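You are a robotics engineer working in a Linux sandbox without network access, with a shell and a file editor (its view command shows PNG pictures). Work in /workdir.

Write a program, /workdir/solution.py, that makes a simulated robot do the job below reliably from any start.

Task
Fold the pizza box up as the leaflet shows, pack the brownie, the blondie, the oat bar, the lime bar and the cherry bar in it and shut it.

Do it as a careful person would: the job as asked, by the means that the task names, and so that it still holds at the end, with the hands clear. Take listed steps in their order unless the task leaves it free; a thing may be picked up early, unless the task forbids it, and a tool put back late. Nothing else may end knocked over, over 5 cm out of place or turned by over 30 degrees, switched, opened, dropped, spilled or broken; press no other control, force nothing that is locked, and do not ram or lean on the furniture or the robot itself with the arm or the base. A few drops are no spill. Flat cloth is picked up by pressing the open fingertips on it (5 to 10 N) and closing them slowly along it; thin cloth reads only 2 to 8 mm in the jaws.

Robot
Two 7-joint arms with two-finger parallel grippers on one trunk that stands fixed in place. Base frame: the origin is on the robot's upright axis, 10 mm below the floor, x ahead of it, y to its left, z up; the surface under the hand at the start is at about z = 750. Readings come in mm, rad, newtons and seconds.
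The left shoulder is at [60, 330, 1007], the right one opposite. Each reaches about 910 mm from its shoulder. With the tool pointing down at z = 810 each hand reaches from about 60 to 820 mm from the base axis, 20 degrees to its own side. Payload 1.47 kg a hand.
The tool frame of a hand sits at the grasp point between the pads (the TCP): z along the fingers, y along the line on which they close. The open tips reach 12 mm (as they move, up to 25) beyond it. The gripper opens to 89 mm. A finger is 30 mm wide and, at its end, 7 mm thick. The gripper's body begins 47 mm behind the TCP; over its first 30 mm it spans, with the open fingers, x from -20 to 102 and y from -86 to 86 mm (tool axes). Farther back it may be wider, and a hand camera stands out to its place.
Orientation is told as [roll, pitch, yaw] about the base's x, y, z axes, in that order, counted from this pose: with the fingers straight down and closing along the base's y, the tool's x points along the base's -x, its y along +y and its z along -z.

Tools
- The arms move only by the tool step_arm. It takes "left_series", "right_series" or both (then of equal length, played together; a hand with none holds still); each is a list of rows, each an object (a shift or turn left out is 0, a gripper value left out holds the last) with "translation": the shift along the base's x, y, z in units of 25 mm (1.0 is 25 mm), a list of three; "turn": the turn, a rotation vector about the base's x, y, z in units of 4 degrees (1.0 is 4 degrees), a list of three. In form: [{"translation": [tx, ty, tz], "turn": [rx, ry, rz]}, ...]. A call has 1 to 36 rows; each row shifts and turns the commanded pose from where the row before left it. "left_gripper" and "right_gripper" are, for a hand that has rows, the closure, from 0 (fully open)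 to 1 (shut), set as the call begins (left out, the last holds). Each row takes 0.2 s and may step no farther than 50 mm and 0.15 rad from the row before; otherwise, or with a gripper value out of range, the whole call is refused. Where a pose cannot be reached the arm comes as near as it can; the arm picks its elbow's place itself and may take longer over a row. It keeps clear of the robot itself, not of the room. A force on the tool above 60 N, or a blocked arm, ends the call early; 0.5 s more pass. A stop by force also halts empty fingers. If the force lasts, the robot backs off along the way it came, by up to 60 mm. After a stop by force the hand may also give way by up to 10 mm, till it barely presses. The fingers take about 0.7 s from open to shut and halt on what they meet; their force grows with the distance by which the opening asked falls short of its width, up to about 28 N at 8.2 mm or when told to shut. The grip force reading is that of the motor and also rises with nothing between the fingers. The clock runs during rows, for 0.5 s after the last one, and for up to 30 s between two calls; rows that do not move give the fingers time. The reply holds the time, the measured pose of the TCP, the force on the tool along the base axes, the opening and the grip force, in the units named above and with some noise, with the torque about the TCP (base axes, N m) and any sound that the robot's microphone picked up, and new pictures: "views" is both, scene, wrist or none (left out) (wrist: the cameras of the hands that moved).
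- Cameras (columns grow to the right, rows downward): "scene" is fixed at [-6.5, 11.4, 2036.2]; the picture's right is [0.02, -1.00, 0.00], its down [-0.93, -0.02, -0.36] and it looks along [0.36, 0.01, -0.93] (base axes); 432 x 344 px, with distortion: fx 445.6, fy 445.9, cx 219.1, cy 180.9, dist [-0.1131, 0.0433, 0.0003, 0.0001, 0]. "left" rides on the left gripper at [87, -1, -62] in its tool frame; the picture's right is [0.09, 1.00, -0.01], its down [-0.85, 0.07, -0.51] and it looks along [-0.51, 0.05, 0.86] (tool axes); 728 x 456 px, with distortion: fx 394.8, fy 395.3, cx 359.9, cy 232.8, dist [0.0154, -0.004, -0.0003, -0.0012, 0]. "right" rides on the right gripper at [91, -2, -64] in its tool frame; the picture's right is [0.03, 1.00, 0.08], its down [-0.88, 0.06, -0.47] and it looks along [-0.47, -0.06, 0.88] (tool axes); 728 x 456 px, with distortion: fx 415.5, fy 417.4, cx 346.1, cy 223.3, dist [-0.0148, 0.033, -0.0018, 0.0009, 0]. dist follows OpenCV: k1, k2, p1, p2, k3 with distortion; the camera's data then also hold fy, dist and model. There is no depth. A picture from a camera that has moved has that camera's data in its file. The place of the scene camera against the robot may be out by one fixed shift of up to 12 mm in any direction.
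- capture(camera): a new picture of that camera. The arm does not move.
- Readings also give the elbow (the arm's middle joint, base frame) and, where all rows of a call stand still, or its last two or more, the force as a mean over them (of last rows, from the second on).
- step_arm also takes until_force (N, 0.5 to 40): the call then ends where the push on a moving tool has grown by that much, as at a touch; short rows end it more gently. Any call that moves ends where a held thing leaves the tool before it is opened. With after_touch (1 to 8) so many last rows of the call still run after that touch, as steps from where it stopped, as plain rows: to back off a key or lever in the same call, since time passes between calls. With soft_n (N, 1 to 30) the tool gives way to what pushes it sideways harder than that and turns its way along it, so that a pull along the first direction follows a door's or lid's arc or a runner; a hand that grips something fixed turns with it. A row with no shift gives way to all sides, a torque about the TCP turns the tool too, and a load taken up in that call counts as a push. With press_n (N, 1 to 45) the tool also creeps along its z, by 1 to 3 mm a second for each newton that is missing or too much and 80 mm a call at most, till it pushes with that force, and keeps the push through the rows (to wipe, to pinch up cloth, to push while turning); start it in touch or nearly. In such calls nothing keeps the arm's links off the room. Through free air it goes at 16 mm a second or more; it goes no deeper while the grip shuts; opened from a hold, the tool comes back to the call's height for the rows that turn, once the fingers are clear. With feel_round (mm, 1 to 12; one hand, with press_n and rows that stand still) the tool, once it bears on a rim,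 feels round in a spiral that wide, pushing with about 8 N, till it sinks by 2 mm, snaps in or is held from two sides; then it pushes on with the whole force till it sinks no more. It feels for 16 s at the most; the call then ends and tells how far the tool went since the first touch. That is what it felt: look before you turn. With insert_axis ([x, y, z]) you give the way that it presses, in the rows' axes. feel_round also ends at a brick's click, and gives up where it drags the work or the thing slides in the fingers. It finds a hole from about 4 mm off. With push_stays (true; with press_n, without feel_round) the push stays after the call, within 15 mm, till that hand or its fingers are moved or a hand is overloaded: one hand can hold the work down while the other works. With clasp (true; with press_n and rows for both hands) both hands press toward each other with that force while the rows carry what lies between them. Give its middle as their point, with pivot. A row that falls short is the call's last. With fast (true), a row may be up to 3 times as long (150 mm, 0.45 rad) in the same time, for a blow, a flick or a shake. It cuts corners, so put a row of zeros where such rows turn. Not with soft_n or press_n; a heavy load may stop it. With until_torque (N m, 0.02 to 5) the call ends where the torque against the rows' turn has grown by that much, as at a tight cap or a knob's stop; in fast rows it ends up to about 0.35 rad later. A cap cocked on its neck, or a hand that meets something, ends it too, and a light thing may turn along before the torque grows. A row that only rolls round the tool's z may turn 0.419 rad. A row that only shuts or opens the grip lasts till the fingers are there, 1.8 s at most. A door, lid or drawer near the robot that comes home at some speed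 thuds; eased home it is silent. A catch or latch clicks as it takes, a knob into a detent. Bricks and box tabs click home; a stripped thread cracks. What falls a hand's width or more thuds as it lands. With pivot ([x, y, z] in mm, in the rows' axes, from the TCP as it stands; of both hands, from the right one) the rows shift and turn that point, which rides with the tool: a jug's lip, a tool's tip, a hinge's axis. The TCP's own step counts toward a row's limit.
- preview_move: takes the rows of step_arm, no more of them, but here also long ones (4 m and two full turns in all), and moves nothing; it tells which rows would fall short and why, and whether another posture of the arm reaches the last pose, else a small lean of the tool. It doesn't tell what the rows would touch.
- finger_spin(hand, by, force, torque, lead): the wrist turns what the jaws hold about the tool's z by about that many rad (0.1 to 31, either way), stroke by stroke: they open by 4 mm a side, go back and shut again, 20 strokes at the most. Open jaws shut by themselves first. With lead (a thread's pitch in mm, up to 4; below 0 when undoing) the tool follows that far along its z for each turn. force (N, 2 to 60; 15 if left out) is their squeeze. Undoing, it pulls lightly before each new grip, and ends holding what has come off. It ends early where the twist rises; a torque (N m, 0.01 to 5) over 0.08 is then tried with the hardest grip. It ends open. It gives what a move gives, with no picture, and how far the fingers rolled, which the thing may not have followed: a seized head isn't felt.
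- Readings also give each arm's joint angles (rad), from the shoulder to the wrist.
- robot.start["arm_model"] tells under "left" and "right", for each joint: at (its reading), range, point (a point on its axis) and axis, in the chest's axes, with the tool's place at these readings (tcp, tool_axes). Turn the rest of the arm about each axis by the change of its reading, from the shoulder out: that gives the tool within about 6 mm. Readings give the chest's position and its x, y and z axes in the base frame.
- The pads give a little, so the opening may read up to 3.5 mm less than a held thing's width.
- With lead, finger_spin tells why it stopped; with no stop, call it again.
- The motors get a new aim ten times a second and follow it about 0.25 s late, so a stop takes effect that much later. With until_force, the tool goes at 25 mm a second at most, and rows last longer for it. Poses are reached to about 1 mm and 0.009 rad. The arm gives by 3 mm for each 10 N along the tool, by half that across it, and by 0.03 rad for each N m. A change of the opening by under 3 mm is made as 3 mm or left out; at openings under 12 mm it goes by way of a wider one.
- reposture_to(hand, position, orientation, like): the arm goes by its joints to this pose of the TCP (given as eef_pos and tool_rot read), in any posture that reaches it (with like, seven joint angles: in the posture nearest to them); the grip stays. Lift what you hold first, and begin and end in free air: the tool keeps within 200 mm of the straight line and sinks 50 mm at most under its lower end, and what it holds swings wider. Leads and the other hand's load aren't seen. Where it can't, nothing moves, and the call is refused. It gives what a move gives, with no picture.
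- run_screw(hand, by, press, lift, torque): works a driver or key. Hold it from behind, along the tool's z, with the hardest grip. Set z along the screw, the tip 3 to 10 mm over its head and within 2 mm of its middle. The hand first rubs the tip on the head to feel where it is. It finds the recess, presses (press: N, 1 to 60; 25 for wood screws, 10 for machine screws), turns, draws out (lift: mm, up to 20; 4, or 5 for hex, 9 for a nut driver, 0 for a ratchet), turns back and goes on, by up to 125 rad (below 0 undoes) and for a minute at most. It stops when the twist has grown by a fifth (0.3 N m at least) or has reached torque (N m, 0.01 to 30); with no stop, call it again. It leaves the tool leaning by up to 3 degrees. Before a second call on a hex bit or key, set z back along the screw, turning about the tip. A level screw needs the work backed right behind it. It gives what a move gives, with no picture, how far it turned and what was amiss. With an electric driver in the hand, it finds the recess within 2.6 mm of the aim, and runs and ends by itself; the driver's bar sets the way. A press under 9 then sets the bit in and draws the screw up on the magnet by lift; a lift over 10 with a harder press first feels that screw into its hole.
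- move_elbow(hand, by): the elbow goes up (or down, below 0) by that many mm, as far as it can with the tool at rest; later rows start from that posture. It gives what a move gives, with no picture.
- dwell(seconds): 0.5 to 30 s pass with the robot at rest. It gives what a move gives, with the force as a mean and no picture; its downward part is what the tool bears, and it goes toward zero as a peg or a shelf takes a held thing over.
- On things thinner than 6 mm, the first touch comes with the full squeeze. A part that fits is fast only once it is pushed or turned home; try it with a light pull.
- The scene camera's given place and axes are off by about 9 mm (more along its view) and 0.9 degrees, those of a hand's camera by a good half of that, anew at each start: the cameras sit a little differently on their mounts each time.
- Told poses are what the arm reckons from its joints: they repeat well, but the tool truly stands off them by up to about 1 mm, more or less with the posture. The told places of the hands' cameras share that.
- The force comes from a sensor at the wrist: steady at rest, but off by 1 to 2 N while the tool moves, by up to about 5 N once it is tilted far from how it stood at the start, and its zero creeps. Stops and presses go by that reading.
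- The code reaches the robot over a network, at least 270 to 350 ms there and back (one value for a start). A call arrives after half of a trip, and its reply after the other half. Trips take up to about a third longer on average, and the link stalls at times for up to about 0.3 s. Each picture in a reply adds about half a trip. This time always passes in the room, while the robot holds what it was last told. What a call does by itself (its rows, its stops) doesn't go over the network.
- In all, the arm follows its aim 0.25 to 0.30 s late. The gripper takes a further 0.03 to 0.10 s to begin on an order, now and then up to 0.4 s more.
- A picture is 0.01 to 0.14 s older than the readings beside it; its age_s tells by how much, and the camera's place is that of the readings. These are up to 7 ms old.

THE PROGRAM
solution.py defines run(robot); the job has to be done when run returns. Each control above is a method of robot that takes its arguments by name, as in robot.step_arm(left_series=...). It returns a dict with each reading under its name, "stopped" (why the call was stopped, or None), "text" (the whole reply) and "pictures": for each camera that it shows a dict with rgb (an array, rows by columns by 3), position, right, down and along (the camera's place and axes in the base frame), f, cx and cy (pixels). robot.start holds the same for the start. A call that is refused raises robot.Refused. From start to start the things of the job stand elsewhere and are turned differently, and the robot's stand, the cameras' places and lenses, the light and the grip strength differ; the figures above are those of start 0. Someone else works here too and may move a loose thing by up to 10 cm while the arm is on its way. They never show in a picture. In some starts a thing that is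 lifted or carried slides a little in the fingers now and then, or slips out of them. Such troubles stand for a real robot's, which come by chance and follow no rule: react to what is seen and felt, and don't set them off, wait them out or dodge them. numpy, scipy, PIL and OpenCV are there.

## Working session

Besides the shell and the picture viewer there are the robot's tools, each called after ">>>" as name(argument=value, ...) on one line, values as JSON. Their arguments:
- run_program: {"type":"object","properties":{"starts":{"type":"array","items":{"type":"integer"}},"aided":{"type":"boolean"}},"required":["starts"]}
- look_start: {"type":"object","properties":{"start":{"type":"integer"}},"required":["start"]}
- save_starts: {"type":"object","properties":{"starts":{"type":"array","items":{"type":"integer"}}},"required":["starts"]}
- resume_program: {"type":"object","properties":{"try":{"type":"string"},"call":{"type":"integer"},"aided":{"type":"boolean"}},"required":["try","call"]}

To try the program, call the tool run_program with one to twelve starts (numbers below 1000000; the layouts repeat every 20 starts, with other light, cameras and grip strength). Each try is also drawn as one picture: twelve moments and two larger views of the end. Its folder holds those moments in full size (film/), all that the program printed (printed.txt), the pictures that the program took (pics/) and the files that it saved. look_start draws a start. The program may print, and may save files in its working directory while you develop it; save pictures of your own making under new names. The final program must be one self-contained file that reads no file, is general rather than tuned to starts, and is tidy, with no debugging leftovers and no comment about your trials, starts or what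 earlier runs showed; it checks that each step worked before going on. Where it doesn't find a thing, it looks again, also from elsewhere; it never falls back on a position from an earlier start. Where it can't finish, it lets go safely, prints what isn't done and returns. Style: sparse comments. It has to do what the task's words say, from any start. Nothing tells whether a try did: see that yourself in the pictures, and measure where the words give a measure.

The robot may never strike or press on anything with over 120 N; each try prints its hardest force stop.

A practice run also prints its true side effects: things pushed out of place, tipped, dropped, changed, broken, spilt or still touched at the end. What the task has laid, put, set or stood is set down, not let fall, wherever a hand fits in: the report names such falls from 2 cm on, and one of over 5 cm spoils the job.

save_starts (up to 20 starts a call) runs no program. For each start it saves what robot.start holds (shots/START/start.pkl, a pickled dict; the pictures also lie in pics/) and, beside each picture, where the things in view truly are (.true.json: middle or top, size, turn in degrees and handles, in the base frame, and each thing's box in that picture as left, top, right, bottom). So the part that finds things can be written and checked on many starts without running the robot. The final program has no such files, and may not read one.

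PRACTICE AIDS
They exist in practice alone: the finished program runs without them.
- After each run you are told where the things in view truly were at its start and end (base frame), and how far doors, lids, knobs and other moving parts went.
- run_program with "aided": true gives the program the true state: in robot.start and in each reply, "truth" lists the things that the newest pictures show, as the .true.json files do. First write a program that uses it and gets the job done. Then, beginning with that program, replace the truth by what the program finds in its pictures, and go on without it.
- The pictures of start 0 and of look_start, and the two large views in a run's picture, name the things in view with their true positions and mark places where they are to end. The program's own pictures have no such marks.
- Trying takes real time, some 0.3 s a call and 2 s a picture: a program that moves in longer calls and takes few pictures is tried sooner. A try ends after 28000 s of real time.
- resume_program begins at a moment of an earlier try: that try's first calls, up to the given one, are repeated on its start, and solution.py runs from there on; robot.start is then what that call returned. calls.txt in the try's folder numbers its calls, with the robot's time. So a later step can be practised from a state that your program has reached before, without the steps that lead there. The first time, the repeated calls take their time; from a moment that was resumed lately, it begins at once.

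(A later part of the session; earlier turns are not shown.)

```bash
cd /workdir && cat dev/scene.py dev/pack.py dev/main.py
```

```text
CAMERAS = HANDS + ('scene',)
SIGN = {'left': 1, 'right': -1}


def apart(a, b):
    """How far the box's corners lie from each other in two frames."""
    corners = lifted(rectangle(-135, 135, -190, 350), 0)
    return np.linalg.norm(a.world(corners) - b.world(corners), axis=1).max()


class Scene:
    """Finds the box and what stands round it, and keeps track of its place and folds."""

    def __init__(self, robot):
        self.robot, self.arms = robot, Arms(robot)
        self.mounts = {camera: np.zeros(6) for camera in CAMERAS}
        self.cameras, self.folds = CAMERAS, dict.fromkeys(PANELS, 0)
        self.box = self.slab = self.edge = self.busy = self.leaflet = None
        self.front, self.rear = 'right', 'left'

    def look(self, cameras=None, tray=None):
        return [View(camera, {**self.arms.last, **self.robot.capture(camera=camera)}, self.mounts[camera], tray)
                for camera in cameras or self.cameras]

    def withdraw(self):
        """Lets go and backs off the way the fingers point, the hand that holds the box down last."""
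        a = self.arms
        for hand in sorted(HANDS, key=lambda h: a.force(h)[2]):
            here, opening = a.measured(hand), a.opening(hand)
            clear = here - np.r_[axes_of(here)[:, 2] * np.clip(900 - here[2], 0, 130), 0, 0, 0]
            with suppress(Failure):
                a.move(hand, here, opening=opening + 8 if opening > 10 else None, step=10)
            with suppress(Failure):
                a.move(hand, clear, vec(*clear[:2], max(clear[2], 1020), *clear[3:]), step=15)

    def overview(self, attempt):
        a, (x, y) = self.arms, ((330, 0), (400, -110), (400, 110))[attempt % 3]
        poses = {hand: vec(x, y + 170 * s, 1100, 12, 0, 0) for hand, s in SIGN.items()}
        if attempt:
            with suppress(Failure):
                a.both(poses)
        for hand in HANDS:
            a.reposture(hand, poses[hand])
        a.both(poses, openings=dict.fromkeys(HANDS, 0))

    def recover(self, attempt):
        self.withdraw()
        if self.busy is not None:
            self.overview(attempt)
            self.locate('front', 'back')

    def find_blank(self, views):
        fits = []
        for mirror in (1, -1):
            mounts = {hand: np.zeros(6) for hand in HANDS}
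            for view in views:
                view.correct(mounts[view.camera])
            fits.append(fit_box(views, guess_box(views, 742, mirror, {}), {}, reach=25, mounts=mounts, level=True))
        frame, _, outlines = max(fits, key=lambda fit: agreement(fit[2]))
        if agreement(outlines) < 0.65:
            raise Failure('the flat box is not to be seen')
        self.box = frame
        self.front, self.rear = HANDS[::-frame.mirror]

    def feel_table(self):
        a, F, levels = self.arms, self.box, []
        for hand, y, yaw in ((self.front, -20, -270), (self.rear, 240, 270)):
            a.move(hand, F.pose((0, y, 150), yaw), F.pose((0, y, 30), yaw), step=25)
            if not a.move(hand, F.pose((0, y, -15), yaw), step=1.5, touch=True, until_force=3):
                raise Failure('the table is not where it was seen')
            levels.append(a.tip(hand)[2] - CARD + 0.3)
            a.move(hand, F.pose((0, y, 150), yaw))
        if np.ptp(levels) > 3:
            raise Failure('the hands felt the table at different heights')
        F.origin[2] = np.mean(levels)

    def survey(self, attempt):
        """Views the blank from four sides, which also shows how the cameras sit, and feels the table's height."""
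        a = self.arms
        self.overview(attempt)
        *views, fixed = self.look(CAMERAS)
        self.find_blank(views)
        x, y = np.clip(self.box.world((0, 80, 0))[:2], (380, -100), (520, 100))
        for dx, dy, z, lean_x, lean_y, yaw in ((0, 200, 1060, 0, 8, 90), (50, 150, 1020, -8, 0, 180), (0, 200, 930, 0, 0, 270)):
            a.both({hand: vec(x + dx, y + dy * s, z, lean_x, lean_y * s, yaw * s) for hand, s in SIGN.items()})
            views += self.look(HANDS)
        mounts = {hand: np.zeros(6) for hand in HANDS}
        self.box, _, outlines = fit_box(views, self.box, {}, reach=20, mounts=mounts, level=True)
        if min(agreement(outlines[:2]), agreement(outlines[-2:])) < 0.65:
            raise Failure('the box moved while it was viewed')
        self.feel_table()
        self.box = fit_box(views, self.box, {}, reach=8, mounts=mounts)[0]
        self.mounts.update(mounts)
        self.cameras = CAMERAS if self.align(fixed) else HANDS
        views = views[:6] + [fixed] * ('scene' in self.cameras)
        self.slab = find_slab(views, self.box)
        if self.slab.quality < 0.4:
            raise Failure('the slab is not to be seen')
        self.edge, self.leaflet = near_edge(views, self.box), leaflet_foot(views, self.slab)
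        self.busy = clutter(views, self.box, self.slab, self.edge)

    def align(self, view):
        """Finds how the fixed camera sits from where it sees the blank."""
        view.correct(np.zeros(6))
        middle = (0, 80, 0)
        seen = guess_box([view], self.box.origin[2], self.box.mirror, {}).world(middle)
        for shift in (np.zeros(3), view.axes @ (self.box.world(middle) - seen)):
            mounts = {view.camera: np.r_[shift, 0, 0, 0]}
            if agreement(fit_box([view], self.box, {}, reach=30, mounts=mounts, fixed=True)[2]) > 0.75:
                self.mounts.update(mounts)
                return True
        return False

    def locate(self, *names):
        """Looks where the box lies now and how the named panels stand."""
        views, box, folds = self.look(), self.box, self.folds
        for _ in range(2 if names else 1):
            for name in names:
                folds = likeliest(views, box, folds, name)
            box, folds, self.match = track_box(views, box, folds, names + ('lid',) * ('back' in names))
        if self.match < 0.3:
            raise Failure('the box is not to be seen')
        self.box, self.folds = box, folds
        return views

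    def approach(self, station, *names):
        """Takes hands to the poses that station gives, again if the box turns out to lie elsewhere."""
        for _ in range(4):
            poses = station()
            self.arms.both(poses)
            views = self.locate(*names)
            if all(np.linalg.norm(pose[:3] - poses[hand][:3]) < 8 for hand, pose in station().items()):
                return views
        raise Failure('the box does not lie still')

    def expect(self, names, least, most=180):
        for name in names:
            if not least <= self.folds[name] <= most:
                raise Failure(f'the {name} stands at {self.folds[name]:.0f} degrees')


BARS = 5
SLOTS = [(-31, 0), (-31, -53), (-31, 53), (31, -31), (31, 31), *product((-35, -31, 0, 31, 35), range(-56, 57, 4))]
CARRY = 70


def hand_points(opening):
    """Corners of the fingers, the gripper's body and its camera, in tool axes."""
    tip, half = tip_reach(opening), opening / 2
    parts = [(x, half + out, tip - back) for x in (-15, 0, 15) for out, back in ((0, 0), (7, 0), (9, 15), (16, 22), (22, 40))]
    parts += [(x, half + 42, -47) for x in (-20, 20)] + [(x, 25, z) for x, z in ((102, -47), (120, -80), (-45, -110))]
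    return np.array([(x, s * y, z) for x, y, z in parts for s in (-1, 1)])


class Grasp:
    """A hold on two sides of a bar; the hand may lean about its closing line, away from its camera."""

    def __init__(self, hand, bar, yaw, lean):
        self.hand, self.bar, self.yaw, self.lean = hand, bar, yaw, lean
        self.opening = bar.size[0] + 14

    def pose(self, place, yaw):
        """The pose that holds the bar level with its foot at place."""
        return Frame(*place, yaw).pose((-4 * sind(self.lean), 0, 4 + 15 * sind(self.lean)), lean=(self.lean, 0),
                                       opening=self.bar.size[0])

    def above(self, height):
        return self.pose(self.bar.place + (0, 0, height), self.yaw)


class Job(Folding):
    def __init__(self, robot):
        super().__init__(robot)
        self.packed = []

    def bars_at(self, views, allowed, height):
        bars, missing = [], BARS - len(self.packed)
        for spot in bar_spots(views, self.box.origin[2] + height, allowed, missing + 3):
            foot = height if height == CARD or self.slab.distance(spot) < 3 else 0
            bar = fit_bar(views, vec(*spot, self.box.origin[2] + foot))
            if bar.quality > 0.5 and all(other.distance(bar.place) > 10 for other in bars + self.packed):
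                bars.append(bar)
        return sorted(bars, key=lambda bar: -bar.quality)[:missing]

    def loose_bars(self, attempt):
        """The bars that lie outside the box and, if some are missing there, those that have slipped into it."""
        x, aside = ((380, 240), (450, 150), (330, 320))[attempt % 3]
        self.arms.both({hand: vec(x, aside * s, 1050, 6, 0, 0) for hand, s in SIGN.items()},
                       openings=dict.fromkeys(HANDS, FULL_OPEN))
        views, cells = self.look(tray=self.box), lifted(TABLE, 0)
        near = (self.slab.distance(TABLE) < 170) & (self.leaflet.local(cells)[..., 0] < -10)
        bars = self.bars_at(views, near & ~covered(self.box, self.folds, 10), SLAB_HEIGHT)
        if len(bars) + len(self.packed) == BARS:
            return bars, []
        vacant = np.all([inside_tray(self.box, cells) > 15] + [bar.distance(TABLE) > 15 for bar in self.packed], 0)
        return bars, self.bars_at(views, vacant, CARD)[:1]

    def clearance(self, grasp, bars):
        pose = grasp.above(0)
        points = pose[:3] + hand_points(grasp.opening) @ axes_of(pose).T
        x, y, z = self.box.local(points).T
        rim_height = 53 + np.maximum(0, y - FLOOR_Y) * self.lid_height() / 260
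        gaps = [0.5 * z - self.leaflet.local(points)[:, 0] - 8,
                np.max([np.abs(x) - 90, np.abs(y - 110) - 205, z - rim_height, inside_tray(self.box, points)], 0) - 3]
        gaps += [np.maximum(bar.distance(points), 3 * (points[:, 2] - bar.place[2] - bar.size[2]))
                 for bar in bars if bar is not grasp.bar]
        return np.min(gaps)

    def choose_grasp(self, wanted, bars):
        a, options = self.arms, [(-np.inf, 0, None)]
        for bar, (hand, s), quarter, lean in product(wanted, SIGN.items(), range(4), (0, 10, 18, 26, 34)):
            azimuth = a.azimuth(hand, bar.place)
            twist = (s * (bar.frame.yaw + 90 * quarter - azimuth)) % 360
            grasp = Grasp(hand, bar, azimuth + s * twist, lean)
            pose = grasp.above(0)
            stretch = np.linalg.norm(pose[:2] - 260 * axes_of(pose)[:2, 2] - a.shoulder(hand))
            gap = self.clearance(grasp, bars)
            if 25 < twist < 325 and stretch < 695 and gap > -3:
                options.append((min(gap, 10) - lean / 8 - stretch / 100 - abs(twist - 180) / 300, len(options), grasp))
        return max(options)[2]

    def free_slot(self, bars):
        taken = vec(*product((-23, 0, 23), repeat=2), *product((-34, 34), (-15, 0, 15)))

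        def room(slot):
            return min([2] + [bar.distance(self.box.world(lifted(taken + slot, 0))).min() for bar in bars])

        slot = max(SLOTS, key=room)
        if room(slot) < -2:
            raise Failure('no place is free in the box')
        return slot

    def squeeze(self, grasp):
        """Shuts the fingers in small steps till they hold the bar lightly."""
        a, opening = self.arms, grasp.bar.size[0] + 0.5
        for _ in range(7):
            force = a.grip(grasp.hand, opening)
            self.note('grip %.1f' % (opening - grasp.bar.size[0]))
            if force > 2.2:
                return
            a.grip(grasp.hand, opening + 4)
            opening -= np.clip((3.3 - force) / 1.6, 0.7, 1.8)
        raise Failure('the fingers found no bar')

    def holds(self, hand):
        return self.arms.last[hand + '_grasp_force'] > 0.8

    def pick(self, grasp):
        a, hand, F = self.arms, grasp.hand, self.box
        a.move(HANDS[hand == 'left'], vec(380, -390 if hand == 'left' else 340, 1050, 6, 0, 0))
        a.move(hand, grasp.pose(F.world((*np.clip(F.local(grasp.bar.place)[:2], -150, (110, 150)), 230)), grasp.yaw),
               opening=grasp.opening)
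        a.move(hand, grasp.above(150), grasp.above(60))
        bar = fit_bar(self.look(tray=F), grasp.bar.place)
        self.note('hover', bar=bar)
        if bar.quality < 0.5 or np.linalg.norm(bar.place - grasp.bar.place) > 6:
            raise Failure('the bar is no longer where it was seen')
        grasp.yaw += wrap(bar.frame.yaw - grasp.yaw, 90)
        grasp.bar = bar
        a.move(hand, grasp.above(28))
        a.settle(hand)
        a.move(hand, grasp.above(0), until_force=4)
        self.squeeze(grasp)

    def set_down(self, grasp, place, yaw):
        a, hand = self.arms, grasp.hand
        a.move(hand, grasp.pose(place + (0, 0, 62), yaw), grasp.pose(place + (0, 0, 33), yaw), step=12)
        a.settle(hand)
        a.move(hand, grasp.pose(place, yaw), touch=True, until_force=6)
        self.note('set')
        if a.measured(hand)[2] - grasp.pose(place, yaw)[2] > 8 or not self.holds(hand):
            raise Failure('the bar was not set down')
        a.grip(hand, a.opening(hand) + 8)
        a.move(hand, grasp.pose(place + (0, 0, 37), yaw), step=10)
        a.move(hand, grasp.pose(place + (0, 0, 127), yaw))

    def carry_in(self, grasp, x, y):
        a, hand, F = self.arms, grasp.hand, self.box
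        off_lid = grasp.lean > 5 and y > 10
        yaw = (270 if off_lid else 90) if hand == self.rear else (-90 if off_lid else -270)
        start = F.local(grasp.bar.place)
        a.move(hand, grasp.above(CARRY - start[2]), grasp.pose(F.world((min(start[0], 170), 0, CARRY)), grasp.yaw), step=20)
        turns = np.linspace(grasp.yaw, F.yaw + F.mirror * yaw, 6)
        a.move(hand, *[grasp.pose(F.world((x, min(y, 10), CARRY)), t) for t in turns],
               grasp.pose(F.world((x, y, CARRY)), turns[-1]), step=20)
        with suppress(Failure):
            self.locate()
        if np.linalg.norm(self.box.origin - F.origin) < 6:
            self.box = F
        place = self.box.world((x, y, CARD))
        self.set_down(grasp, place, self.box.yaw + F.mirror * yaw)
        return Block(*place, self.box.yaw, grasp.bar.size)

    def pack_bar(self, attempt):
        a = self.arms
        outside, strays = self.loose_bars(attempt)
        bars = outside + strays + self.packed
        grasp = self.choose_grasp(strays or outside, bars)
        if not grasp:
            if not strays:
                raise Failure('no bar can be reached' if outside else 'no more bars are to be seen')
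            self.packed += strays
            return
        slot = self.free_slot([bar for bar in bars if bar is not grasp.bar])
        self.pick(grasp)
        try:
            bar = self.carry_in(grasp, *slot)
        except Failure:
            if self.holds(grasp.hand):
                self.lift(grasp.hand)
                a.move(grasp.hand, grasp.above(80), step=20)
                self.set_down(grasp, grasp.bar.place, grasp.yaw)
            raise
        seen = fit_bar(self.look(tray=self.box), bar.place)
        self.note('packed', bar=seen)
        if seen.quality < 0.25:
            raise Failure('the bar is not to be seen in its place')
        self.packed.append(bar)
        self.lift(grasp.hand, z=230)


STEPS = [('find the box', 'survey'), ('slide it into reach', 'slide_blank'), ('fold the sides up', 'fold_sides'),
         ('fold the ears in', 'fold_ears'), ('fold and lock the front wall', 'fold_front'),
         ('fold the back wall up', 'raise_back'), ('fold the flap in', 'fold_flap'), ('fold the wings in', 'fold_wings'),
         *[(f'pack bar {i + 1}', 'pack_bar') for i in range(BARS)], ('shut the lid', 'shut_lid')]
ATTEMPTS = 4


def carry_out(job, title, step):
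    for attempt in range(ATTEMPTS):
        try:
            if attempt:
                job.recover(attempt)
            getattr(job, step)(attempt)
            return True
        except (Failure, job.robot.Refused) as error:
            print(f'{title}: {error}')
    return False


def run(robot):
    job = Job(robot)
    for i, (title, step) in enumerate(STEPS):
        if not carry_out(job, title, step):
            job.withdraw()
            print('Not done:', ', '.join(title for title, _ in STEPS[i:]))
            return
    print('The box is folded, packed and shut.')
```

```bash
cd /workdir && cat dev/view.py dev/see.py dev/bars.py dev/spot.py
```

```text
def tint(rgb):
    return (rgb[..., 0] - rgb[..., 2]) / (rgb[..., 0] + rgb[..., 2] + 20)


def light(rgb):
    return np.log(rgb.mean(-1) + 15)


def cake(rgb):
    """High for all that is dark or has a strong warm colour, low for marble and steel."""
    return rgb[..., :2].max(-1) - 2 * rgb[..., 2]


def sample(image, uv):
    if not uv.size:
        return np.zeros(uv.shape[:-1] + image.shape[2:])
    uv = np.float32(uv)
    return cv2.remap(image, uv[..., 0], uv[..., 1], cv2.INTER_LINEAR, borderMode=cv2.BORDER_REPLICATE)


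def edges(image, uv, normals, reach):
    """Where the image drops most along each normal, within reach pixels, and by how much."""
    steps = np.linspace(-1, 1, 41) * reach[:, None]
    gap = np.maximum(1, reach / 15)[:, None]
    inner, outer = (sample(image, uv[:, None] + normals[:, None] * (steps + d)[..., None]) for d in (-gap, gap))
    best = (np.arange(len(uv)), np.argmax(inner - outer, 1))
    return uv + normals * steps[best][:, None], (inner - outer)[best] * (best[1] % 40 > 0)


def robot_balls(reading, camera):
    """Balls [x, y, z, radius] that cover the arms."""
    balls = []
    for hand in HANDS:
        axes = Rotation.from_euler('xyz', reading[hand + '_tool_rot']).as_matrix() @ DOWN
        opening = reading[hand + '_opening']
        parts = [(0, s * (opening / 2 + out), tip_reach(opening) - back, radius) for s in (-1, 1)
                 for out, back, radius in ((0, 6, 18), (2, 25, 19), (5, 45, 22), (10, 65, 26))]
        if hand != camera:
            parts += [(0, 0, -85, 60), (50, 0, -80, 30), (95, 0, -75, 40), (0, 0, -150, 60), (0, 0, -230, 80)]
        parts = np.array(parts)
        balls += list(np.c_[parts[:, :3] @ axes.T + reading[hand + '_eef_pos'], parts[:, 3]])
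        if camera == 'scene':
            balls += list(np.linspace(balls[-1] + vec(0, 0, 60, 0), vec(*reading[hand + '_elbow'], 80), 6))
    return np.array(balls)


class View:
    def __init__(self, camera, reading, mount, tray=None):
        self.camera, self.picture, self.tray = camera, reading['pictures'][camera], tray
        self.rgb = cv2.GaussianBlur(np.asarray(self.picture['rgb'], np.float32), (0, 0), 0.6)
        self.warmth = self.rgb @ np.float32([1, 0, -0.8])
        self.balls = robot_balls(reading, camera)
        self.correct(mount)

    def correct(self, mount):
        """Applies the shift and turn by which the camera sits off its given place."""
        axes = np.array([self.picture[k] for k in ('right', 'down', 'along')])
        self.position, self.axes = self.picture['position'] + mount[:3] @ axes, turn(mount[3:]) @ axes

    def project(self, points):
        p = self.picture
        d = (points - self.position) @ self.axes.T
        x, y = (np.clip(d[..., i] / np.maximum(d[..., 2], 5), -50, 50) for i in (0, 1))
        k1, k2, p1, p2, k3 = p['dist']
        r = np.minimum(x * x + y * y, 1.5)
        s = 1 + r * (k1 + r * (k2 + r * k3)) + 2 * (p1 * y + p2 * x) * (r < 1.5)
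        return np.stack([p['f'] * (x * s + p2 * r) + p['cx'], p['fy'] * (y * s + p1 * r) + p['cy']], -1)

    def scale(self, points):
        """Pixels per mm."""
        return self.picture['f'] / np.maximum((points - self.position) @ self.axes[2], 5)

    def shows(self, points):
        uv = self.project(points)
        seen = np.all((uv > 4) & (uv < vec(*self.warmth.shape[::-1]) - 5), -1)
        rays, distance = unit(points - self.position), np.linalg.norm(points - self.position, axis=-1)
        for ball in self.balls:
            centre = ball[:3] - self.position
            along = rays @ centre
            seen &= (along < 0) | (along > distance) | (centre @ centre - along ** 2 > ball[3] ** 2)
        if self.tray:
            at_rim = points + rays * (self.tray.origin[2] + WALL + CARD - points[..., 2:]) / rays[..., 2:]
            seen &= (inside_tray(self.tray, points) > 0) == (inside_tray(self.tray, at_rim) > 0)
        return seen


class Outline:
    """The edges of the box that stand against the background in one view."""

    def __init__(self, view, frame, folds, spacing=5.0):
        self.view = view
        self.mask = np.zeros(view.warmth.shape, np.uint8)
        parts = []
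        for i, (spin, shift, panel) in enumerate(zip(*folded(*folds.items()), PANELS.values())):
            eye = (frame.local(view.position) - shift) @ spin
            face = CARD * (eye[2] > CARD / 2)
            corners = view.project(frame.world(lifted(panel[3], face) @ spin.T + shift))
            cv2.fillPoly(self.mask, [np.int32(corners * 8)], 255, shift=3)
            points, outward = rim(np.array(panel[3], float), spacing)
            rim_shows = (np.sum((eye[:2] - points) * outward, 1) > 0) & (outward @ spin[2, :2] > 0.6)
            parts.append(np.c_[points, np.where(rim_shows, CARD - face, face), lifted(outward, 0), np.full(len(points), i)])
        parts = np.vstack(parts)
        self.flat, self.panel = parts[:, :3], parts[:, 6].astype(int)
        points = self.points(frame, folds)
        uv = view.project(points)
        out, along = (view.project(self.points(frame, folds, d)) - uv for d in (parts[:, 3:6], np.cross((0, 0, 1), parts[:, 3:6])))
        normals = unit(along[:, ::-1] * (1, -1))
        width = np.sum(out * normals, 1)
        self.normals = normals * np.sign(width)[:, None]
        covered = sample(self.mask, uv[:, None] + self.normals[:, None] * vec(2.5, 4)[:, None]).max(1) > 64
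        glare = sample(view.rgb, uv[:, None] - 3 * self.normals[:, None])[:, 0, 2] > 235
        self.keep(view.shows(points) & ~covered & ~glare & (np.abs(width) > 0.15 * view.scale(points)))

    def keep(self, which):
        self.flat, self.panel, self.normals = self.flat[which], self.panel[which], self.normals[which]

    def points(self, frame, folds, off=0.0):
        spins, shifts = folded(*folds.items())
        return frame.world(np.einsum('nij,nj->ni', spins[self.panel], self.flat + off) + shifts[self.panel])

    def measure(self, frame, folds, reach):
        points = self.points(frame, folds)
        self.found, strength = edges(self.view.warmth, self.view.project(points), self.normals,
                                     np.maximum(2.5, reach * self.view.scale(points)))
        self.sharp = strength > 12

    def misses(self, frame, folds):
        return np.sum((self.view.project(self.points(frame, folds)) - self.found) * self.normals, 1)


CELL = 4.0
TABLE = np.stack(np.meshgrid(np.arange(100, 950, CELL), np.arange(-800, 800, CELL), indexing='ij'), -1)
STATES = {
    'front': (('front', 'top', 'inner'), [(0, 0, 0), *product((0, 15, 30, 45), (3, 40), (20, 65)), (90, 75, 105), (90, 90, 90)]),
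    'back': (('back', 'lid'), [*product(range(0, 46, 3), (0, 8)), *product((54, 88), range(10, 95, 6))])}


def from_above(views, z, measure):
    """The mean over the views of measure(colours), taken on the table's cells at height z."""
    points, total, count = lifted(TABLE, z), 0.0, 0
    for view in views:
        seen = view.shows(points)
        total, count = total + measure(sample(view.rgb, view.project(points))) * seen, count + seen
    return np.float32(total / np.maximum(count, 1))


def slopes(image, blur):
    return np.array(np.gradient(cv2.GaussianBlur(image, (0, 0), blur))) * 2.5 * blur


def stamp(polygons, frame, size=231):
    """Polygons of a frame, drawn about its origin in cells of the table."""
    image = np.zeros((size, size), np.float32)
    for polygon in polygons:
        cells = np.asarray(polygon)[:, :2] @ frame.axes[:2, :2].T / CELL + size // 2
        cv2.fillPoly(image, [np.int32(cells[:, ::-1] * 8)], 1.0, shift=3)
    return image


def search(views, z, feature, polygons, mirror=1, blur=1.5, allowed=True):
    """The frame in which the polygons' joint outline lies best on steps of the feature."""
    field = from_above(views, z, lambda rgb: np.tanh(slopes(feature(rgb), 1.0)))
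    options = []
    for yaw in np.arange(-90, 90, 2.0):
        kernel = slopes(stamp(polygons, Frame(0, 0, 0, yaw, mirror)), blur)
        score = allowed * sum(cv2.filter2D(f, -1, k, borderType=cv2.BORDER_CONSTANT) for f, k in zip(field, kernel))
        options.append((score.max(), *TABLE.reshape(-1, 2)[score.argmax()], z, yaw))
    return Frame(*max(options)[1:], mirror)


def box_polygons(folds):
    return [lifted(panel[3], CARD) @ spin.T + shift for spin, shift, panel in zip(*folded(*folds.items()), PANELS.values())]


def guess_box(views, z, mirror, folds):
    polygons = box_polygons(folds)
    frame = search(views, z + np.median(np.vstack(polygons)[:, 2]), lambda rgb: 6 * tint(rgb), polygons, mirror, 2.5)
    frame.origin[2] = z
    return frame


def fit_box(views, frame, folds, free=(), reach=12.0, mounts=None, level=False, fixed=False):
    """Fits the box's place and its free fold angles to the views; also the cameras' mounts and the table's level, if
    asked. Returns the frame, the folds and the outlines, with the points marked that lie on an edge."""
    cameras = sorted(mounts or ())

    def unpack(x):
        for i, camera in enumerate(cameras):
            mounts[camera] = x[4 + len(free) + 6 * i:][:6]
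        for view in views if mounts else ():
            view.correct(mounts[view.camera])
        return Frame(*x[:4], frame.mirror), {**folds, **dict(zip(free, x[4:]))}

    def residuals(x, scale):
        state = unpack(x)
        misses = np.concatenate([o.misses(*state)[o.sharp] for o in outlines])
        return np.r_[misses / np.hypot(misses, scale), (x - prior) / spread]

    prior = np.r_[frame.origin, frame.yaw, [folds.get(name, 0) for name in free], np.zeros(6 * len(cameras))]
    spread = np.r_[100, 100, 40 if level else 0.01, 40, [100] * len(free), [10, 10, 10, 1, 1, 1] * len(cameras)]
    if fixed:
        spread[:4] = 0.01
    x = np.concatenate([prior[:4 + len(free)]] + [mounts[camera] for camera in cameras])
    for span in (reach, reach, reach * 0.6, reach * 0.3, 2.0):
        state = unpack(x)
        outlines = [Outline(view, *state) for view in views]
        for outline in outlines:
            outline.measure(*state, span)
        x = least_squares(residuals, x, args=(span * 0.5,), method='lm', ftol=1e-4).x
    state = unpack(x)
    for outline in outlines:
        outline.matched = outline.sharp & (np.abs(outline.misses(*state)) < 2)
    return *state, outlines


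def agreement(outlines):
    return sum(o.matched.sum() for o in outlines) / (sum(len(o.matched) for o in outlines) + 10)


def evidence(views, frame, folds):
    """How many more points of the box's outline lie on an edge than off one."""
    outlines = [Outline(view, frame, folds) for view in views]
    for outline in outlines:
        outline.measure(frame, folds, 3.0)
    return sum(2 * o.sharp.sum() - len(o.sharp) for o in outlines)


def track_box(views, frame, folds, free=()):
    """Fits the box near frame, or anywhere if it fits badly there. Returns the frame, the folds and the agreement."""
    *near, outlines = fit_box(views, frame, folds, free)
    if agreement(outlines) < 0.62:
        *far, others = fit_box(views, guess_box(views, frame.origin[2], frame.mirror, folds), folds, free, reach=25)
        if agreement(others) > agreement(outlines) + 0.08:
            return *far, agreement(others)
    return *near, agreement(outlines)


def likeliest(views, frame, folds, name):
    """The folds, with that state of the named panel which the views bear out best."""
    def merit(option):
        return evidence(views, frame, {**folds, **option}) - sum(abs(v - folds.get(k, 0)) for k, v in option.items()) / 25

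    names, states = STATES.get(name, ([name], product(range(0, 111, 10))))
    return {**folds, **max([{}] + [dict(zip(names, state)) for state in states], key=merit)}


def contrast_across(views, start, end, across):
    """The step in brightness that most of a line shows; plain card has next to none."""
    points = np.linspace(start, end, 12)[:, None] + np.linspace(-1, 1, 25)[:, None] * across
    steps = [np.ptp(light(sample(view.rgb, view.project(points))), axis=1) * view.shows(points).all(1) for view in views]
    return np.percentile(np.max(steps, 0), 30)


SLAB_HEIGHT = 12.0
SQUARE = vec((1, -1), (1, 1), (-1, 1), (-1, -1)) / 2


class Block:
    """An upright cuboid: a bar, or the top of the slab."""

    def __init__(self, x, y, z, yaw, size):
        self.frame, self.size = Frame(x, y, z, yaw), vec(*size)
        self.place, self.quality = self.frame.origin, 0.0

    def footprint(self, margin=0.0):
        return self.frame.world(lifted(SQUARE * (self.size[:2] + 2 * margin), 0))[:, :2]

    def distance(self, points):
        return np.max(np.abs(self.frame.local(lifted(points[..., :2], 0))[..., :2]) - self.size[:2] / 2, -1)

    def silhouette(self, view):
        """Points of the visible outline, as fractions of the size, and the outward normals in the picture."""
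        corners = np.vstack([lifted(SQUARE, 0), lifted(SQUARE, 1)])
        uv = view.project(self.frame.world(corners * self.size))
        hull = cv2.convexHull(np.float32(uv), returnPoints=False)[:, 0]
        points, normals = [np.zeros((0, 3))], [np.zeros((0, 2))]
        for a, b in zip(hull, np.roll(hull, -1)):
            count = int(min(np.linalg.norm(uv[b] - uv[a]) / view.scale(self.place) / 4, 60))
            points.append(np.linspace(corners[a], corners[b], count + 2)[1:-1])
            normals.append(np.tile(unit((uv[b] - uv[a])[::-1] * (1, -1)), (count, 1)))
        points, normals = np.vstack(points), np.vstack(normals)
        seen = view.shows(self.frame.world(points * self.size))
        return points[seen], normals[seen]


def fit_block(views, images, make, prior, spread, reach, contrast):
    """Fits the numbers from which make builds a block to the edges in the images."""

    def misses(x):
        block = make(*x)
        return np.concatenate([np.sum((view.project(block.frame.world(points * block.size)) - found) * normals, 1)
                               for view, points, normals, found, _ in marks])

    def residuals(x, scale):
        m = misses(x)
        return np.r_[weight * m / np.hypot(m, scale), (x - prior) / spread]

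    x = prior = vec(*prior)
    for span in (reach, reach * 0.7, reach * 0.4, 2.5):
        block, marks = make(*x), []
        for view, image in zip(views, images):
            points, normals = block.silhouette(view)
            at = block.frame.world(points * block.size)
            marks.append((view, points, normals, *edges(image, view.project(at), normals, np.maximum(3, span * view.scale(at)))))
        weight = np.clip(np.concatenate([m[4] for m in marks]) / contrast - 0.3, 0, 1)
        x = least_squares(residuals, x, args=(span * 0.5,), method='lm', ftol=1e-3).x
    block = make(*x)
    tolerance = np.concatenate([np.full(len(m[1]), max(1.0, 1.3 * m[0].scale(block.place))) for m in marks])
    block.quality = np.sum(weight * (np.abs(misses(x)) < tolerance)) / (len(weight) + 8)
    return block


def fit_bar(views, place):
    def make(x, y, yaw, width, height):
        return Block(x, y, place[2], yaw, (width, width, height))

    images = [cake(view.rgb) for view in views]
    fits = [fit_block(views, images, make, (*place[:2], yaw, 43.5, 22), (40, 40, 90, 2.5, 2.5), 10, 15) for yaw in (0, 30, 60)]
    return max(fits, key=lambda bar: bar.quality)


def bar_spots(views, z, allowed, count):
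    """The places that look most like a bar from above."""
    cakes = from_above(views, z + 12, lambda rgb: cake(rgb) / np.percentile(rgb, 90) + 0.5)
    soft = cv2.blur(cakes, (3, 3))
    ring = [np.roll(soft, (round(9 * cosd(a)), round(9 * sind(a))), (0, 1)) for a in range(0, 360, 20)]
    score = (cv2.blur(cakes, (9, 9)) - np.percentile(ring, (30, 75), axis=0).mean(0)) * allowed
    spots = []
    while len(spots) < count and score.max() > 0.08:
        spots.append(TABLE.reshape(-1, 2)[score.argmax()])
        score[np.linalg.norm(TABLE - spots[-1], axis=-1) < 38] = 0
    return spots


def find_slab(views, box):
    def make(x, y, yaw, length, width):
        return Block(x, y, z, yaw, (width, length, 0))

    z = box.origin[2] + SLAB_HEIGHT
    rough = search(views, z, lambda rgb: 5 * light(rgb), [SQUARE * (74, 420)], blur=1.0,
                   allowed=TABLE[..., 0] > box.origin[0])
    return fit_block(views, [light(view.rgb) for view in views], make, (*rough.origin[:2], rough.yaw, 420, 74),
                     (30, 30, 10, 30, 3), 30, 0.1)


def rectangle(x0, x1, y0, y1):
    return vec((x0, y0), (x1, y0), (x1, y1), (x0, y1))


def strongest_line(field, nearest, farthest):
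    """A frame on the line across the table along which the field is highest."""
    along = vec(0, 1, 0) * np.arange(-550, 450, 10.0)[:, None]
    lines = [Frame(x, 0, 0, yaw) for x in np.arange(nearest, farthest, CELL) for yaw in np.arange(-16, 16.1, 0.5)]
    cells = (np.array([line.world(along)[:, :2] for line in lines]) - TABLE[0, 0]) / CELL
    return lines[np.argmax(np.nanmean(sample(field, cells[..., ::-1]), 1))]


def near_edge(views, box):
    field = from_above(views, box.origin[2], lambda rgb: np.tanh(np.hypot(slopes(4 * light(rgb), 1.0)[0],
                                                                         slopes(8 * tint(rgb), 1.0)[0])))
    field[covered(box, {}, 12)] = np.nan
    return strongest_line(field, 175, max(200, box.origin[0] - 40))


def leaflet_foot(views, slab):
    field = from_above(views, slab.place[2] - SLAB_HEIGHT, lambda rgb: np.tanh(slopes(4 * light(rgb), 1.0)[0]))
    return strongest_line(field * (slab.frame.local(lifted(TABLE, 0))[..., 0] > 0), slab.place[0], slab.place[0] + 200)


def covered(box, folds, margin):
    """The table's cells under the box."""
    image = np.zeros(TABLE.shape[:2], np.uint8)
    for polygon in box_polygons(folds):
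        cv2.fillPoly(image, [np.int32((box.world(polygon)[:, :2] - TABLE[0, 0])[:, ::-1] / CELL + 0.5)], 1)
    return cv2.distanceTransform(1 - image, cv2.DIST_L2, 5) * CELL <= margin


def clutter(views, box, slab, edge):
    busy = from_above(views, box.origin[2], lambda rgb: np.hypot(*slopes(light(rgb), 0.7)) > 0.16) > 0.45
    busy &= ~covered(box, {}, 16) & (edge.local(lifted(TABLE, 0))[..., 0] > 20) & (slab.distance(TABLE) > 25)
    busy = cv2.morphologyEx(np.uint8(busy), cv2.MORPH_CLOSE, np.ones((9, 9)))
    return np.float32(busy + 4 * (slab.distance(TABLE) < 2))


def work_place(box, edge, busy, shoulders):
    """The nearest frame in which the box leaves the hands room and lies in easy reach of both."""
    room = [rectangle(-150, 150, -160, 310), rectangle(-178, 178, -25, 25), rectangle(-165, 165, 215, 295),
            rectangle(-95, 95, -240, 400), rectangle(-55, 55, -345, 490)]
    options = []
    for yaw in np.r_[np.arange(-16, 17, 2.0), box.yaw]:
        frame = Frame(0, 0, 0, yaw, box.mirror)

        def at(x, y):
            return TABLE + frame.world((x, y, 0))[:2]

        cost = 0.5 * cv2.filter2D(busy, -1, stamp(room, frame, 261), borderType=cv2.BORDER_CONSTANT)
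        for x, y in ((-115, -130), (-100, 330)):
            cost += np.maximum(0, -edge.local(lifted(at(x, y), 0))[..., 0]) ** 2 / 10
        for shoulder, x, y in ((0, 0, 185), (0, -145, 240), (0, 135, -100), (1, 155, 0), (1, 145, 275)):
            cost += np.maximum(0, np.linalg.norm(at(x, y) - shoulders[shoulder], axis=-1) - 630) ** 2 / 200
        cost += np.maximum(0, 320 - np.linalg.norm(at(0, 380) - shoulders[1], axis=-1)) ** 2 / 200
        cost += np.maximum(0, np.abs(at(0, 550)[..., 1]) - 505) ** 2 / 350
        cost += ((TABLE[..., 0] - 440) / 50) ** 2 + (yaw / 8) ** 2 + np.linalg.norm(TABLE - box.origin[:2], axis=-1) / 60
        options.append((cost.min(), *TABLE.reshape(-1, 2)[cost.argmin()], box.origin[2], yaw))
    return Frame(*min(options)[1:], box.mirror)
```

```bash
cd /workdir && cat dev/aid.py dev/dbg.py dev/mka.sh dev/res.sh dev/ed.py dev/lab.py dev/st.py
```

```text
import pickle, traceback
REC = []
say = print
LOG = open('log.txt', 'w')
def print(*a, **k): say(*a, **k, file=LOG, flush=True)
def squash(r):
    r = {k: v for k, v in r.items() if k not in ('text', 'arm_model')}
    r['pictures'] = {c: dict(p, rgb=cv2.imencode('.png', p['rgb'])[1]) for c, p in r['pictures'].items()}
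    return r

class Dev(Job):
    cheat = False; stage = ''; T = {}; quiet = ()
    def look(self, cameras=None, tray=None):
        rs = [(c, {**self.arms.last, **self.robot.capture(camera=c)}) for c in cameras or self.cameras]
        self.T = {t['name']: t for c, r in rs for t in r.get('truth') or []}
        REC.append(dict(stage=self.stage, shots=[(c, squash(r)) for c, r in rs], T=self.T, mounts=dict(self.mounts), folds=dict(self.folds),
                        box=self.box and (*self.box.origin, self.box.yaw, self.box.mirror), state=self.state(), time=self.arms.last['time_s']))
        return [View(c, r, self.mounts[c], tray) for c, r in rs]
    def state(self):
        f = lambda F: F and (*F.origin, F.yaw, F.mirror)
        b = lambda B: B and (*B.place, B.frame.yaw, tuple(B.size))
        return dict(edge=f(self.edge), leaflet=f(self.leaflet), slab=b(self.slab), packed=[b(x) for x in self.packed], cameras=self.cameras)
    def locate(self, *free, **kw):
        before, folds = self.box, dict(self.folds)
        try: out = super().locate(*free, **kw)
        except Failure: print('  L%d lost %.2f' % (len(REC) - 1, self.match)); raise
        finally: REC[-1]['free'] = free
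        G = true_frame(self.T, self.box.origin[2])
        print('  L%d t=%.0f ok %.2f' % (len(REC) - 1, self.arms.last['time_s'], self.match), 'moved %.1f' % apart(before, self.box),
              G and 'err %s %.1f' % (G.local(self.box.origin)[:2], self.box.yaw - G.yaw), self.changes(), *['%s:%.0f' % (''.join(w[0] for w in n.split()), self.folds[n]) for n in free + ('lid',) * ('back' in free)])
        self.seen = dict(self.folds)
        if self.cheat:
            self.folds = folds
            if G and apart(G, self.box) > 3: self.box = G
        return out
    def truly(self, *names):
        print('  seen', {n: round(self.seen[n], 1) for n in names})
        return [self.told[dict(back='bw', lid='lid')[n]] for n in names]
    told = {}
    def changes(self):
        now = {s: self.T['pizza box ' + n]['now'] for n, s in SHORT.items() if 'pizza box ' + n in self.T}
        new = {s: v for s, v in now.items() if abs(v - self.told.get(s, 0)) > 1.5}
        self.told = {**self.told, **new}
        return ' '.join('%s=%.0f' % kv for kv in new.items())
    def note(self, tag, look=False, bar=None):
        a, F = self.arms, self.box
        if look: self.look()
        elif bar is None and not tag.startswith('grip') and 'truth' in self.robot.start: self.T = truth(self.robot, [self.front if tag in ('pried', 'raised', 'over', 'low', 'home', 'latched', 'half', 'in', 'gape 6', 'away') else self.rear])
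        if bar is not None:
            T = [t for n, t in self.T.items() if not n.startswith('pizza')]
            t = min(T, key=lambda t: np.linalg.norm(bar.place[:2] - t['centre'][:2])) if T else None
            print(' ', tag, F.local(bar.place), 'q %.2f' % bar.quality, t and (t['name'], bar.place[:2] - t['centre'][:2], round(wrap(bar.frame.yaw - t['yaw'], 90)), bar.size[::2] - t['size'][::2]))
        elif tag.startswith('grip'): print('  ', tag, '%.1f' % max(a.last[h + '_grasp_force'] for h in HANDS), end='')
        else: print(' ', tag, *['%s F%s' % (F.local(a.tip(h)), np.int32(np.round(a.force(h) @ F.axes))) for h in (self.front, self.rear) if F.local(a.tip(h))[2] < 85 or np.linalg.norm(a.force(h)) > 2.5], self.changes(), 'ELBOW %d' % a.last['left_elbow'][1] if a.last['left_elbow'][1] > 360 else '', [l for l in a.last['text'].split('\n') if 'heard' in l] or '')

def dev_run(job, first=0, last=99):
    for title, step in STEPS[first:last + 1]:
        for attempt in range(ATTEMPTS):
            job.stage = step; print(step, attempt or '')
            try:
                if attempt: job.recover(attempt)
                getattr(job, step)(attempt)
                if step == 'survey' and job.T:
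                    G = true_frame(job.T); print('  err', G.local(job.box.origin), job.cameras, 'slab', job.slab.place, job.slab.size, round(job.slab.quality, 2), 'edge', job.edge.origin[0], job.edge.yaw, 'leaflet', job.leaflet.origin[0], job.leaflet.yaw)
                break
            except Exception as e:
                say('FAILED', step, attempt, repr(e)[:110]); print('FAILED', repr(e)[:150], [(f.name, f.lineno) for f in traceback.extract_tb(e.__traceback__)][1:-2], [l[:400] for l in job.arms.last['text'].split('\n') if 'reach' in l]); job.note('failed', True)
                if not isinstance(e, (Failure, job.robot.Refused)): attempt = 99; break
        else: attempt = 99
        if attempt == 99: say('GAVE UP'); job.withdraw(); break
    else: say('DONE')
    pickle.dump(REC, open('rec.pkl', 'wb'))


def restore(robot, r):
    j = Dev(robot); a = j.arms; s = r['state']
    a.aim = {h: a.aim[h] - a.give(h, a.force(h)) for h in HANDS}
    j.mounts = {c: vec(*m) for c, m in r['mounts'].items()}; j.folds = dict(r['folds']); j.box = Frame(*r['box'])
    j.front, j.rear = HANDS[::-j.box.mirror]
    j.edge, j.leaflet, j.slab, j.cameras = Frame(*s['edge']), Frame(*s['leaflet']), Block(*s['slab']), s['cameras']
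    j.packed = [Block(*b) for b in s['packed']]; j.busy = np.float32(4 * (j.slab.distance(TABLE) < 2))
    return j



np.set_printoptions(precision=1, suppress=True, linewidth=200)
PIV = {'back wall': (0, 91.5), 'front wall': (0, -91.5), 'left side': (-86.5, 0), 'right side': (86.5, 0)}
PIV2 = {'lid': (0, 139.7), 'lid flap': (0, 313), 'left lid wing': (-81.7, 226.5), 'right lid wing': (81.7, 226.5)}
SHORT = {'left side': 'Ls', 'right side': 'Rs', 'left front ear': 'Lfe', 'right front ear': 'Rfe', 'left back ear': 'Lbe', 'right back ear': 'Rbe', 'front wall': 'fw', 'wall top': 'wt',
         'inner wall': 'iw', 'back wall': 'bw', 'lid': 'lid', 'left lid wing': 'Lw', 'right lid wing': 'Rw', 'lid flap': 'fl'}

def truth(robot, cams=('scene',)):
    T = {}
    for c in cams:
        for t in robot.capture(camera=c).get('truth') or []: T[t['name']] = t
    return T

def angles(T):
    return ' '.join('%s=%.1f' % (s, T['pizza box ' + n]['now']) for n, s in SHORT.items() if 'pizza box ' + n in T and abs(T['pizza box ' + n]['now']) > .7)

def true_frame(T, z=None):
    A = []; B = []
    if 'pizza box' in T: A.append((0, 0)); B.append(T['pizza box']['centre'][:2])
    piv = dict(PIV)
    if abs(T.get('pizza box back wall', {}).get('now', 9)) < 2 and abs(T.get('pizza box lid', {}).get('now', 9)) < 2: piv.update(PIV2)
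    for n, q in piv.items():
        if 'pizza box ' + n in T: A.append(q); B.append(T['pizza box ' + n]['pivot'][:2])
    if len(A) < 2: return None
    A = np.array(A, float); B = np.array(B, float)
    a = (A - A.mean(0)) @ [1, 1j]; b = (B - B.mean(0)) @ [1, 1j]
    w = np.angle((b * a.conj()).sum())
    c = B.mean(0) @ [1, 1j] - np.exp(1j * w) * (A.mean(0) @ [1, 1j])
    w = np.degrees(w)
    return Frame(c.real, c.imag, T['pizza box']['foot_top_z'][0] if z is None else z, wrap(w, 180), 1 if abs(w) < 90 else -1)

def preview(a, hand, *poses):
    rows = []; here = a.aim[hand]
    for pose in poses:
        n = int(abs(pose[5] - here[5]) // 90 + 1)
        for p in [here + (pose - here) * i / n for i in range(1, n + 1)]:
            rows.append({'translation': ((p[:3] - here[:3]) / 25).tolist(), 'turn': (Rotation.from_matrix(axes_of(p) @ axes_of(here).T).as_rotvec(degrees=True) / 4).tolist()}); here = p
    return a.robot.preview_move(**{hand + '_series': rows})

#!/bin/bash
cd /workdir; dev/mk.sh core model view see bars spot scene fold pack main dbg aid
#!/bin/bash
# usage: res.sh RUN look first_step_index [last]   (0 survey 1 slide 2 sides 3 ears 4 front 5 back 6 flap 7 wings 8-12 bars 13 shut)
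cd /workdir
(python3 dev/st.py $1 $2; echo "def run(robot): dev_run(restore(robot, STATE), $3, ${4:-99})") | dev/mka.sh
def sub(name, *pairs):
    path = '/workdir/dev/%s.py' % name
    s = open(path).read()
    for a, b in pairs:
        assert s.count(a) == 1, (a, s.count(a))
        s = s.replace(a, b)
    open(path, 'w').write(s)
def between(name, a, b, new):
    path = '/workdir/dev/%s.py' % name
    s = open(path).read()
    i = s.index(a); j = s.index(b, i) if b else len(s)
    open(path, 'w').write(s[:i] + new + s[j:])
import sys,pickle,glob,time; sys.path.insert(0,'/workdir/dev')
from shots import load
import os
for _f in ('core','dbg','model','view','see','bars','spot'):
    if os.path.exists(f'/workdir/dev/{_f}.py'): exec(compile(open(f'/workdir/dev/{_f}.py').read(),_f,'exec'))
def recs(path): return pickle.load(open(path+'/rec.pkl','rb'))
def tru(r): return {t['name']:t for t in r.get('truth') or []}
NAMES=('brownie','blondie','oat bar','lime bar','cherry bar')
def shot(i):
    s,T=load(i); F=true_frame(T); F.origin[2]-=.3; M=pickle.load(open('/workdir/dev/mounts.pkl','rb'))[i]
    for k in range(i%20,80,20):
        for n,t in load(k)[1].items(): T.setdefault(n,t)
    return [View(c,s,M[c]) for c in ('left','right','scene')],F,T
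def draw(o,F,folds,scale=1):
    im=np.uint8(o.view.picture['rgb'])[:,:,::-1].copy()
    im=cv2.resize(im,None,fx=scale,fy=scale,interpolation=cv2.INTER_AREA if scale<1 else cv2.INTER_CUBIC)
    m=getattr(o,'matched',np.ones(len(o.flat),bool))
    for p,k in zip(o.view.project(o.points(F,folds)),m): cv2.circle(im,tuple(np.int32(((p+.5)*scale-.5)*8)),9,(255,0,0) if k else (0,0,255),-1,cv2.LINE_AA,3)
    return im if o.view.camera=='scene' else im[::-1,::-1]
def sheet(ims,cols,path='/workdir/v/b.png'):
    W=max(i.shape[1] for i in ims);H=max(i.shape[0] for i in ims)
    ims=[cv2.copyMakeBorder(np.ascontiguousarray(i),0,H-i.shape[0],0,W-i.shape[1],0) for i in ims]
    while len(ims)%cols: ims.append(np.zeros_like(ims[0]))
    cv2.imwrite(path,np.vstack([np.hstack(ims[i:i+cols]) for i in range(0,len(ims),cols)]))
def views_of(r,mounts=None):
    out=[]
    for c,s in r['shots']:
        s=dict(s,pictures={k:dict(p,rgb=cv2.imdecode(p['rgb'],1)) for k,p in s['pictures'].items()})
        out.append(View(c,s,(mounts or r['mounts'])[c]))
    return out
# usage: st.py run index -> STATE literal on stdout; the call number of that look on stderr
import sys,pickle,re,numpy as np
np.set_printoptions(legacy='1.25')
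r=pickle.load(open(f'/workdir/runs/{sys.argv[1]}/rec.pkl','rb'))[int(sys.argv[2])]
print('STATE =',repr(dict(state=r['state'],folds=r['folds'],box=r['box'],mounts={c:m.tolist() for c,m in r['mounts'].items()})))
L=open(f'/workdir/runs/{sys.argv[1]}/calls.txt').read().split('\n')
print(r['stage'],r['time'],[l[:70] for l in L if (m:=re.search(r'([\d.]+) ?s',l)) and abs(float(m[1])-r['time'])<1.3],file=sys.stderr)
```

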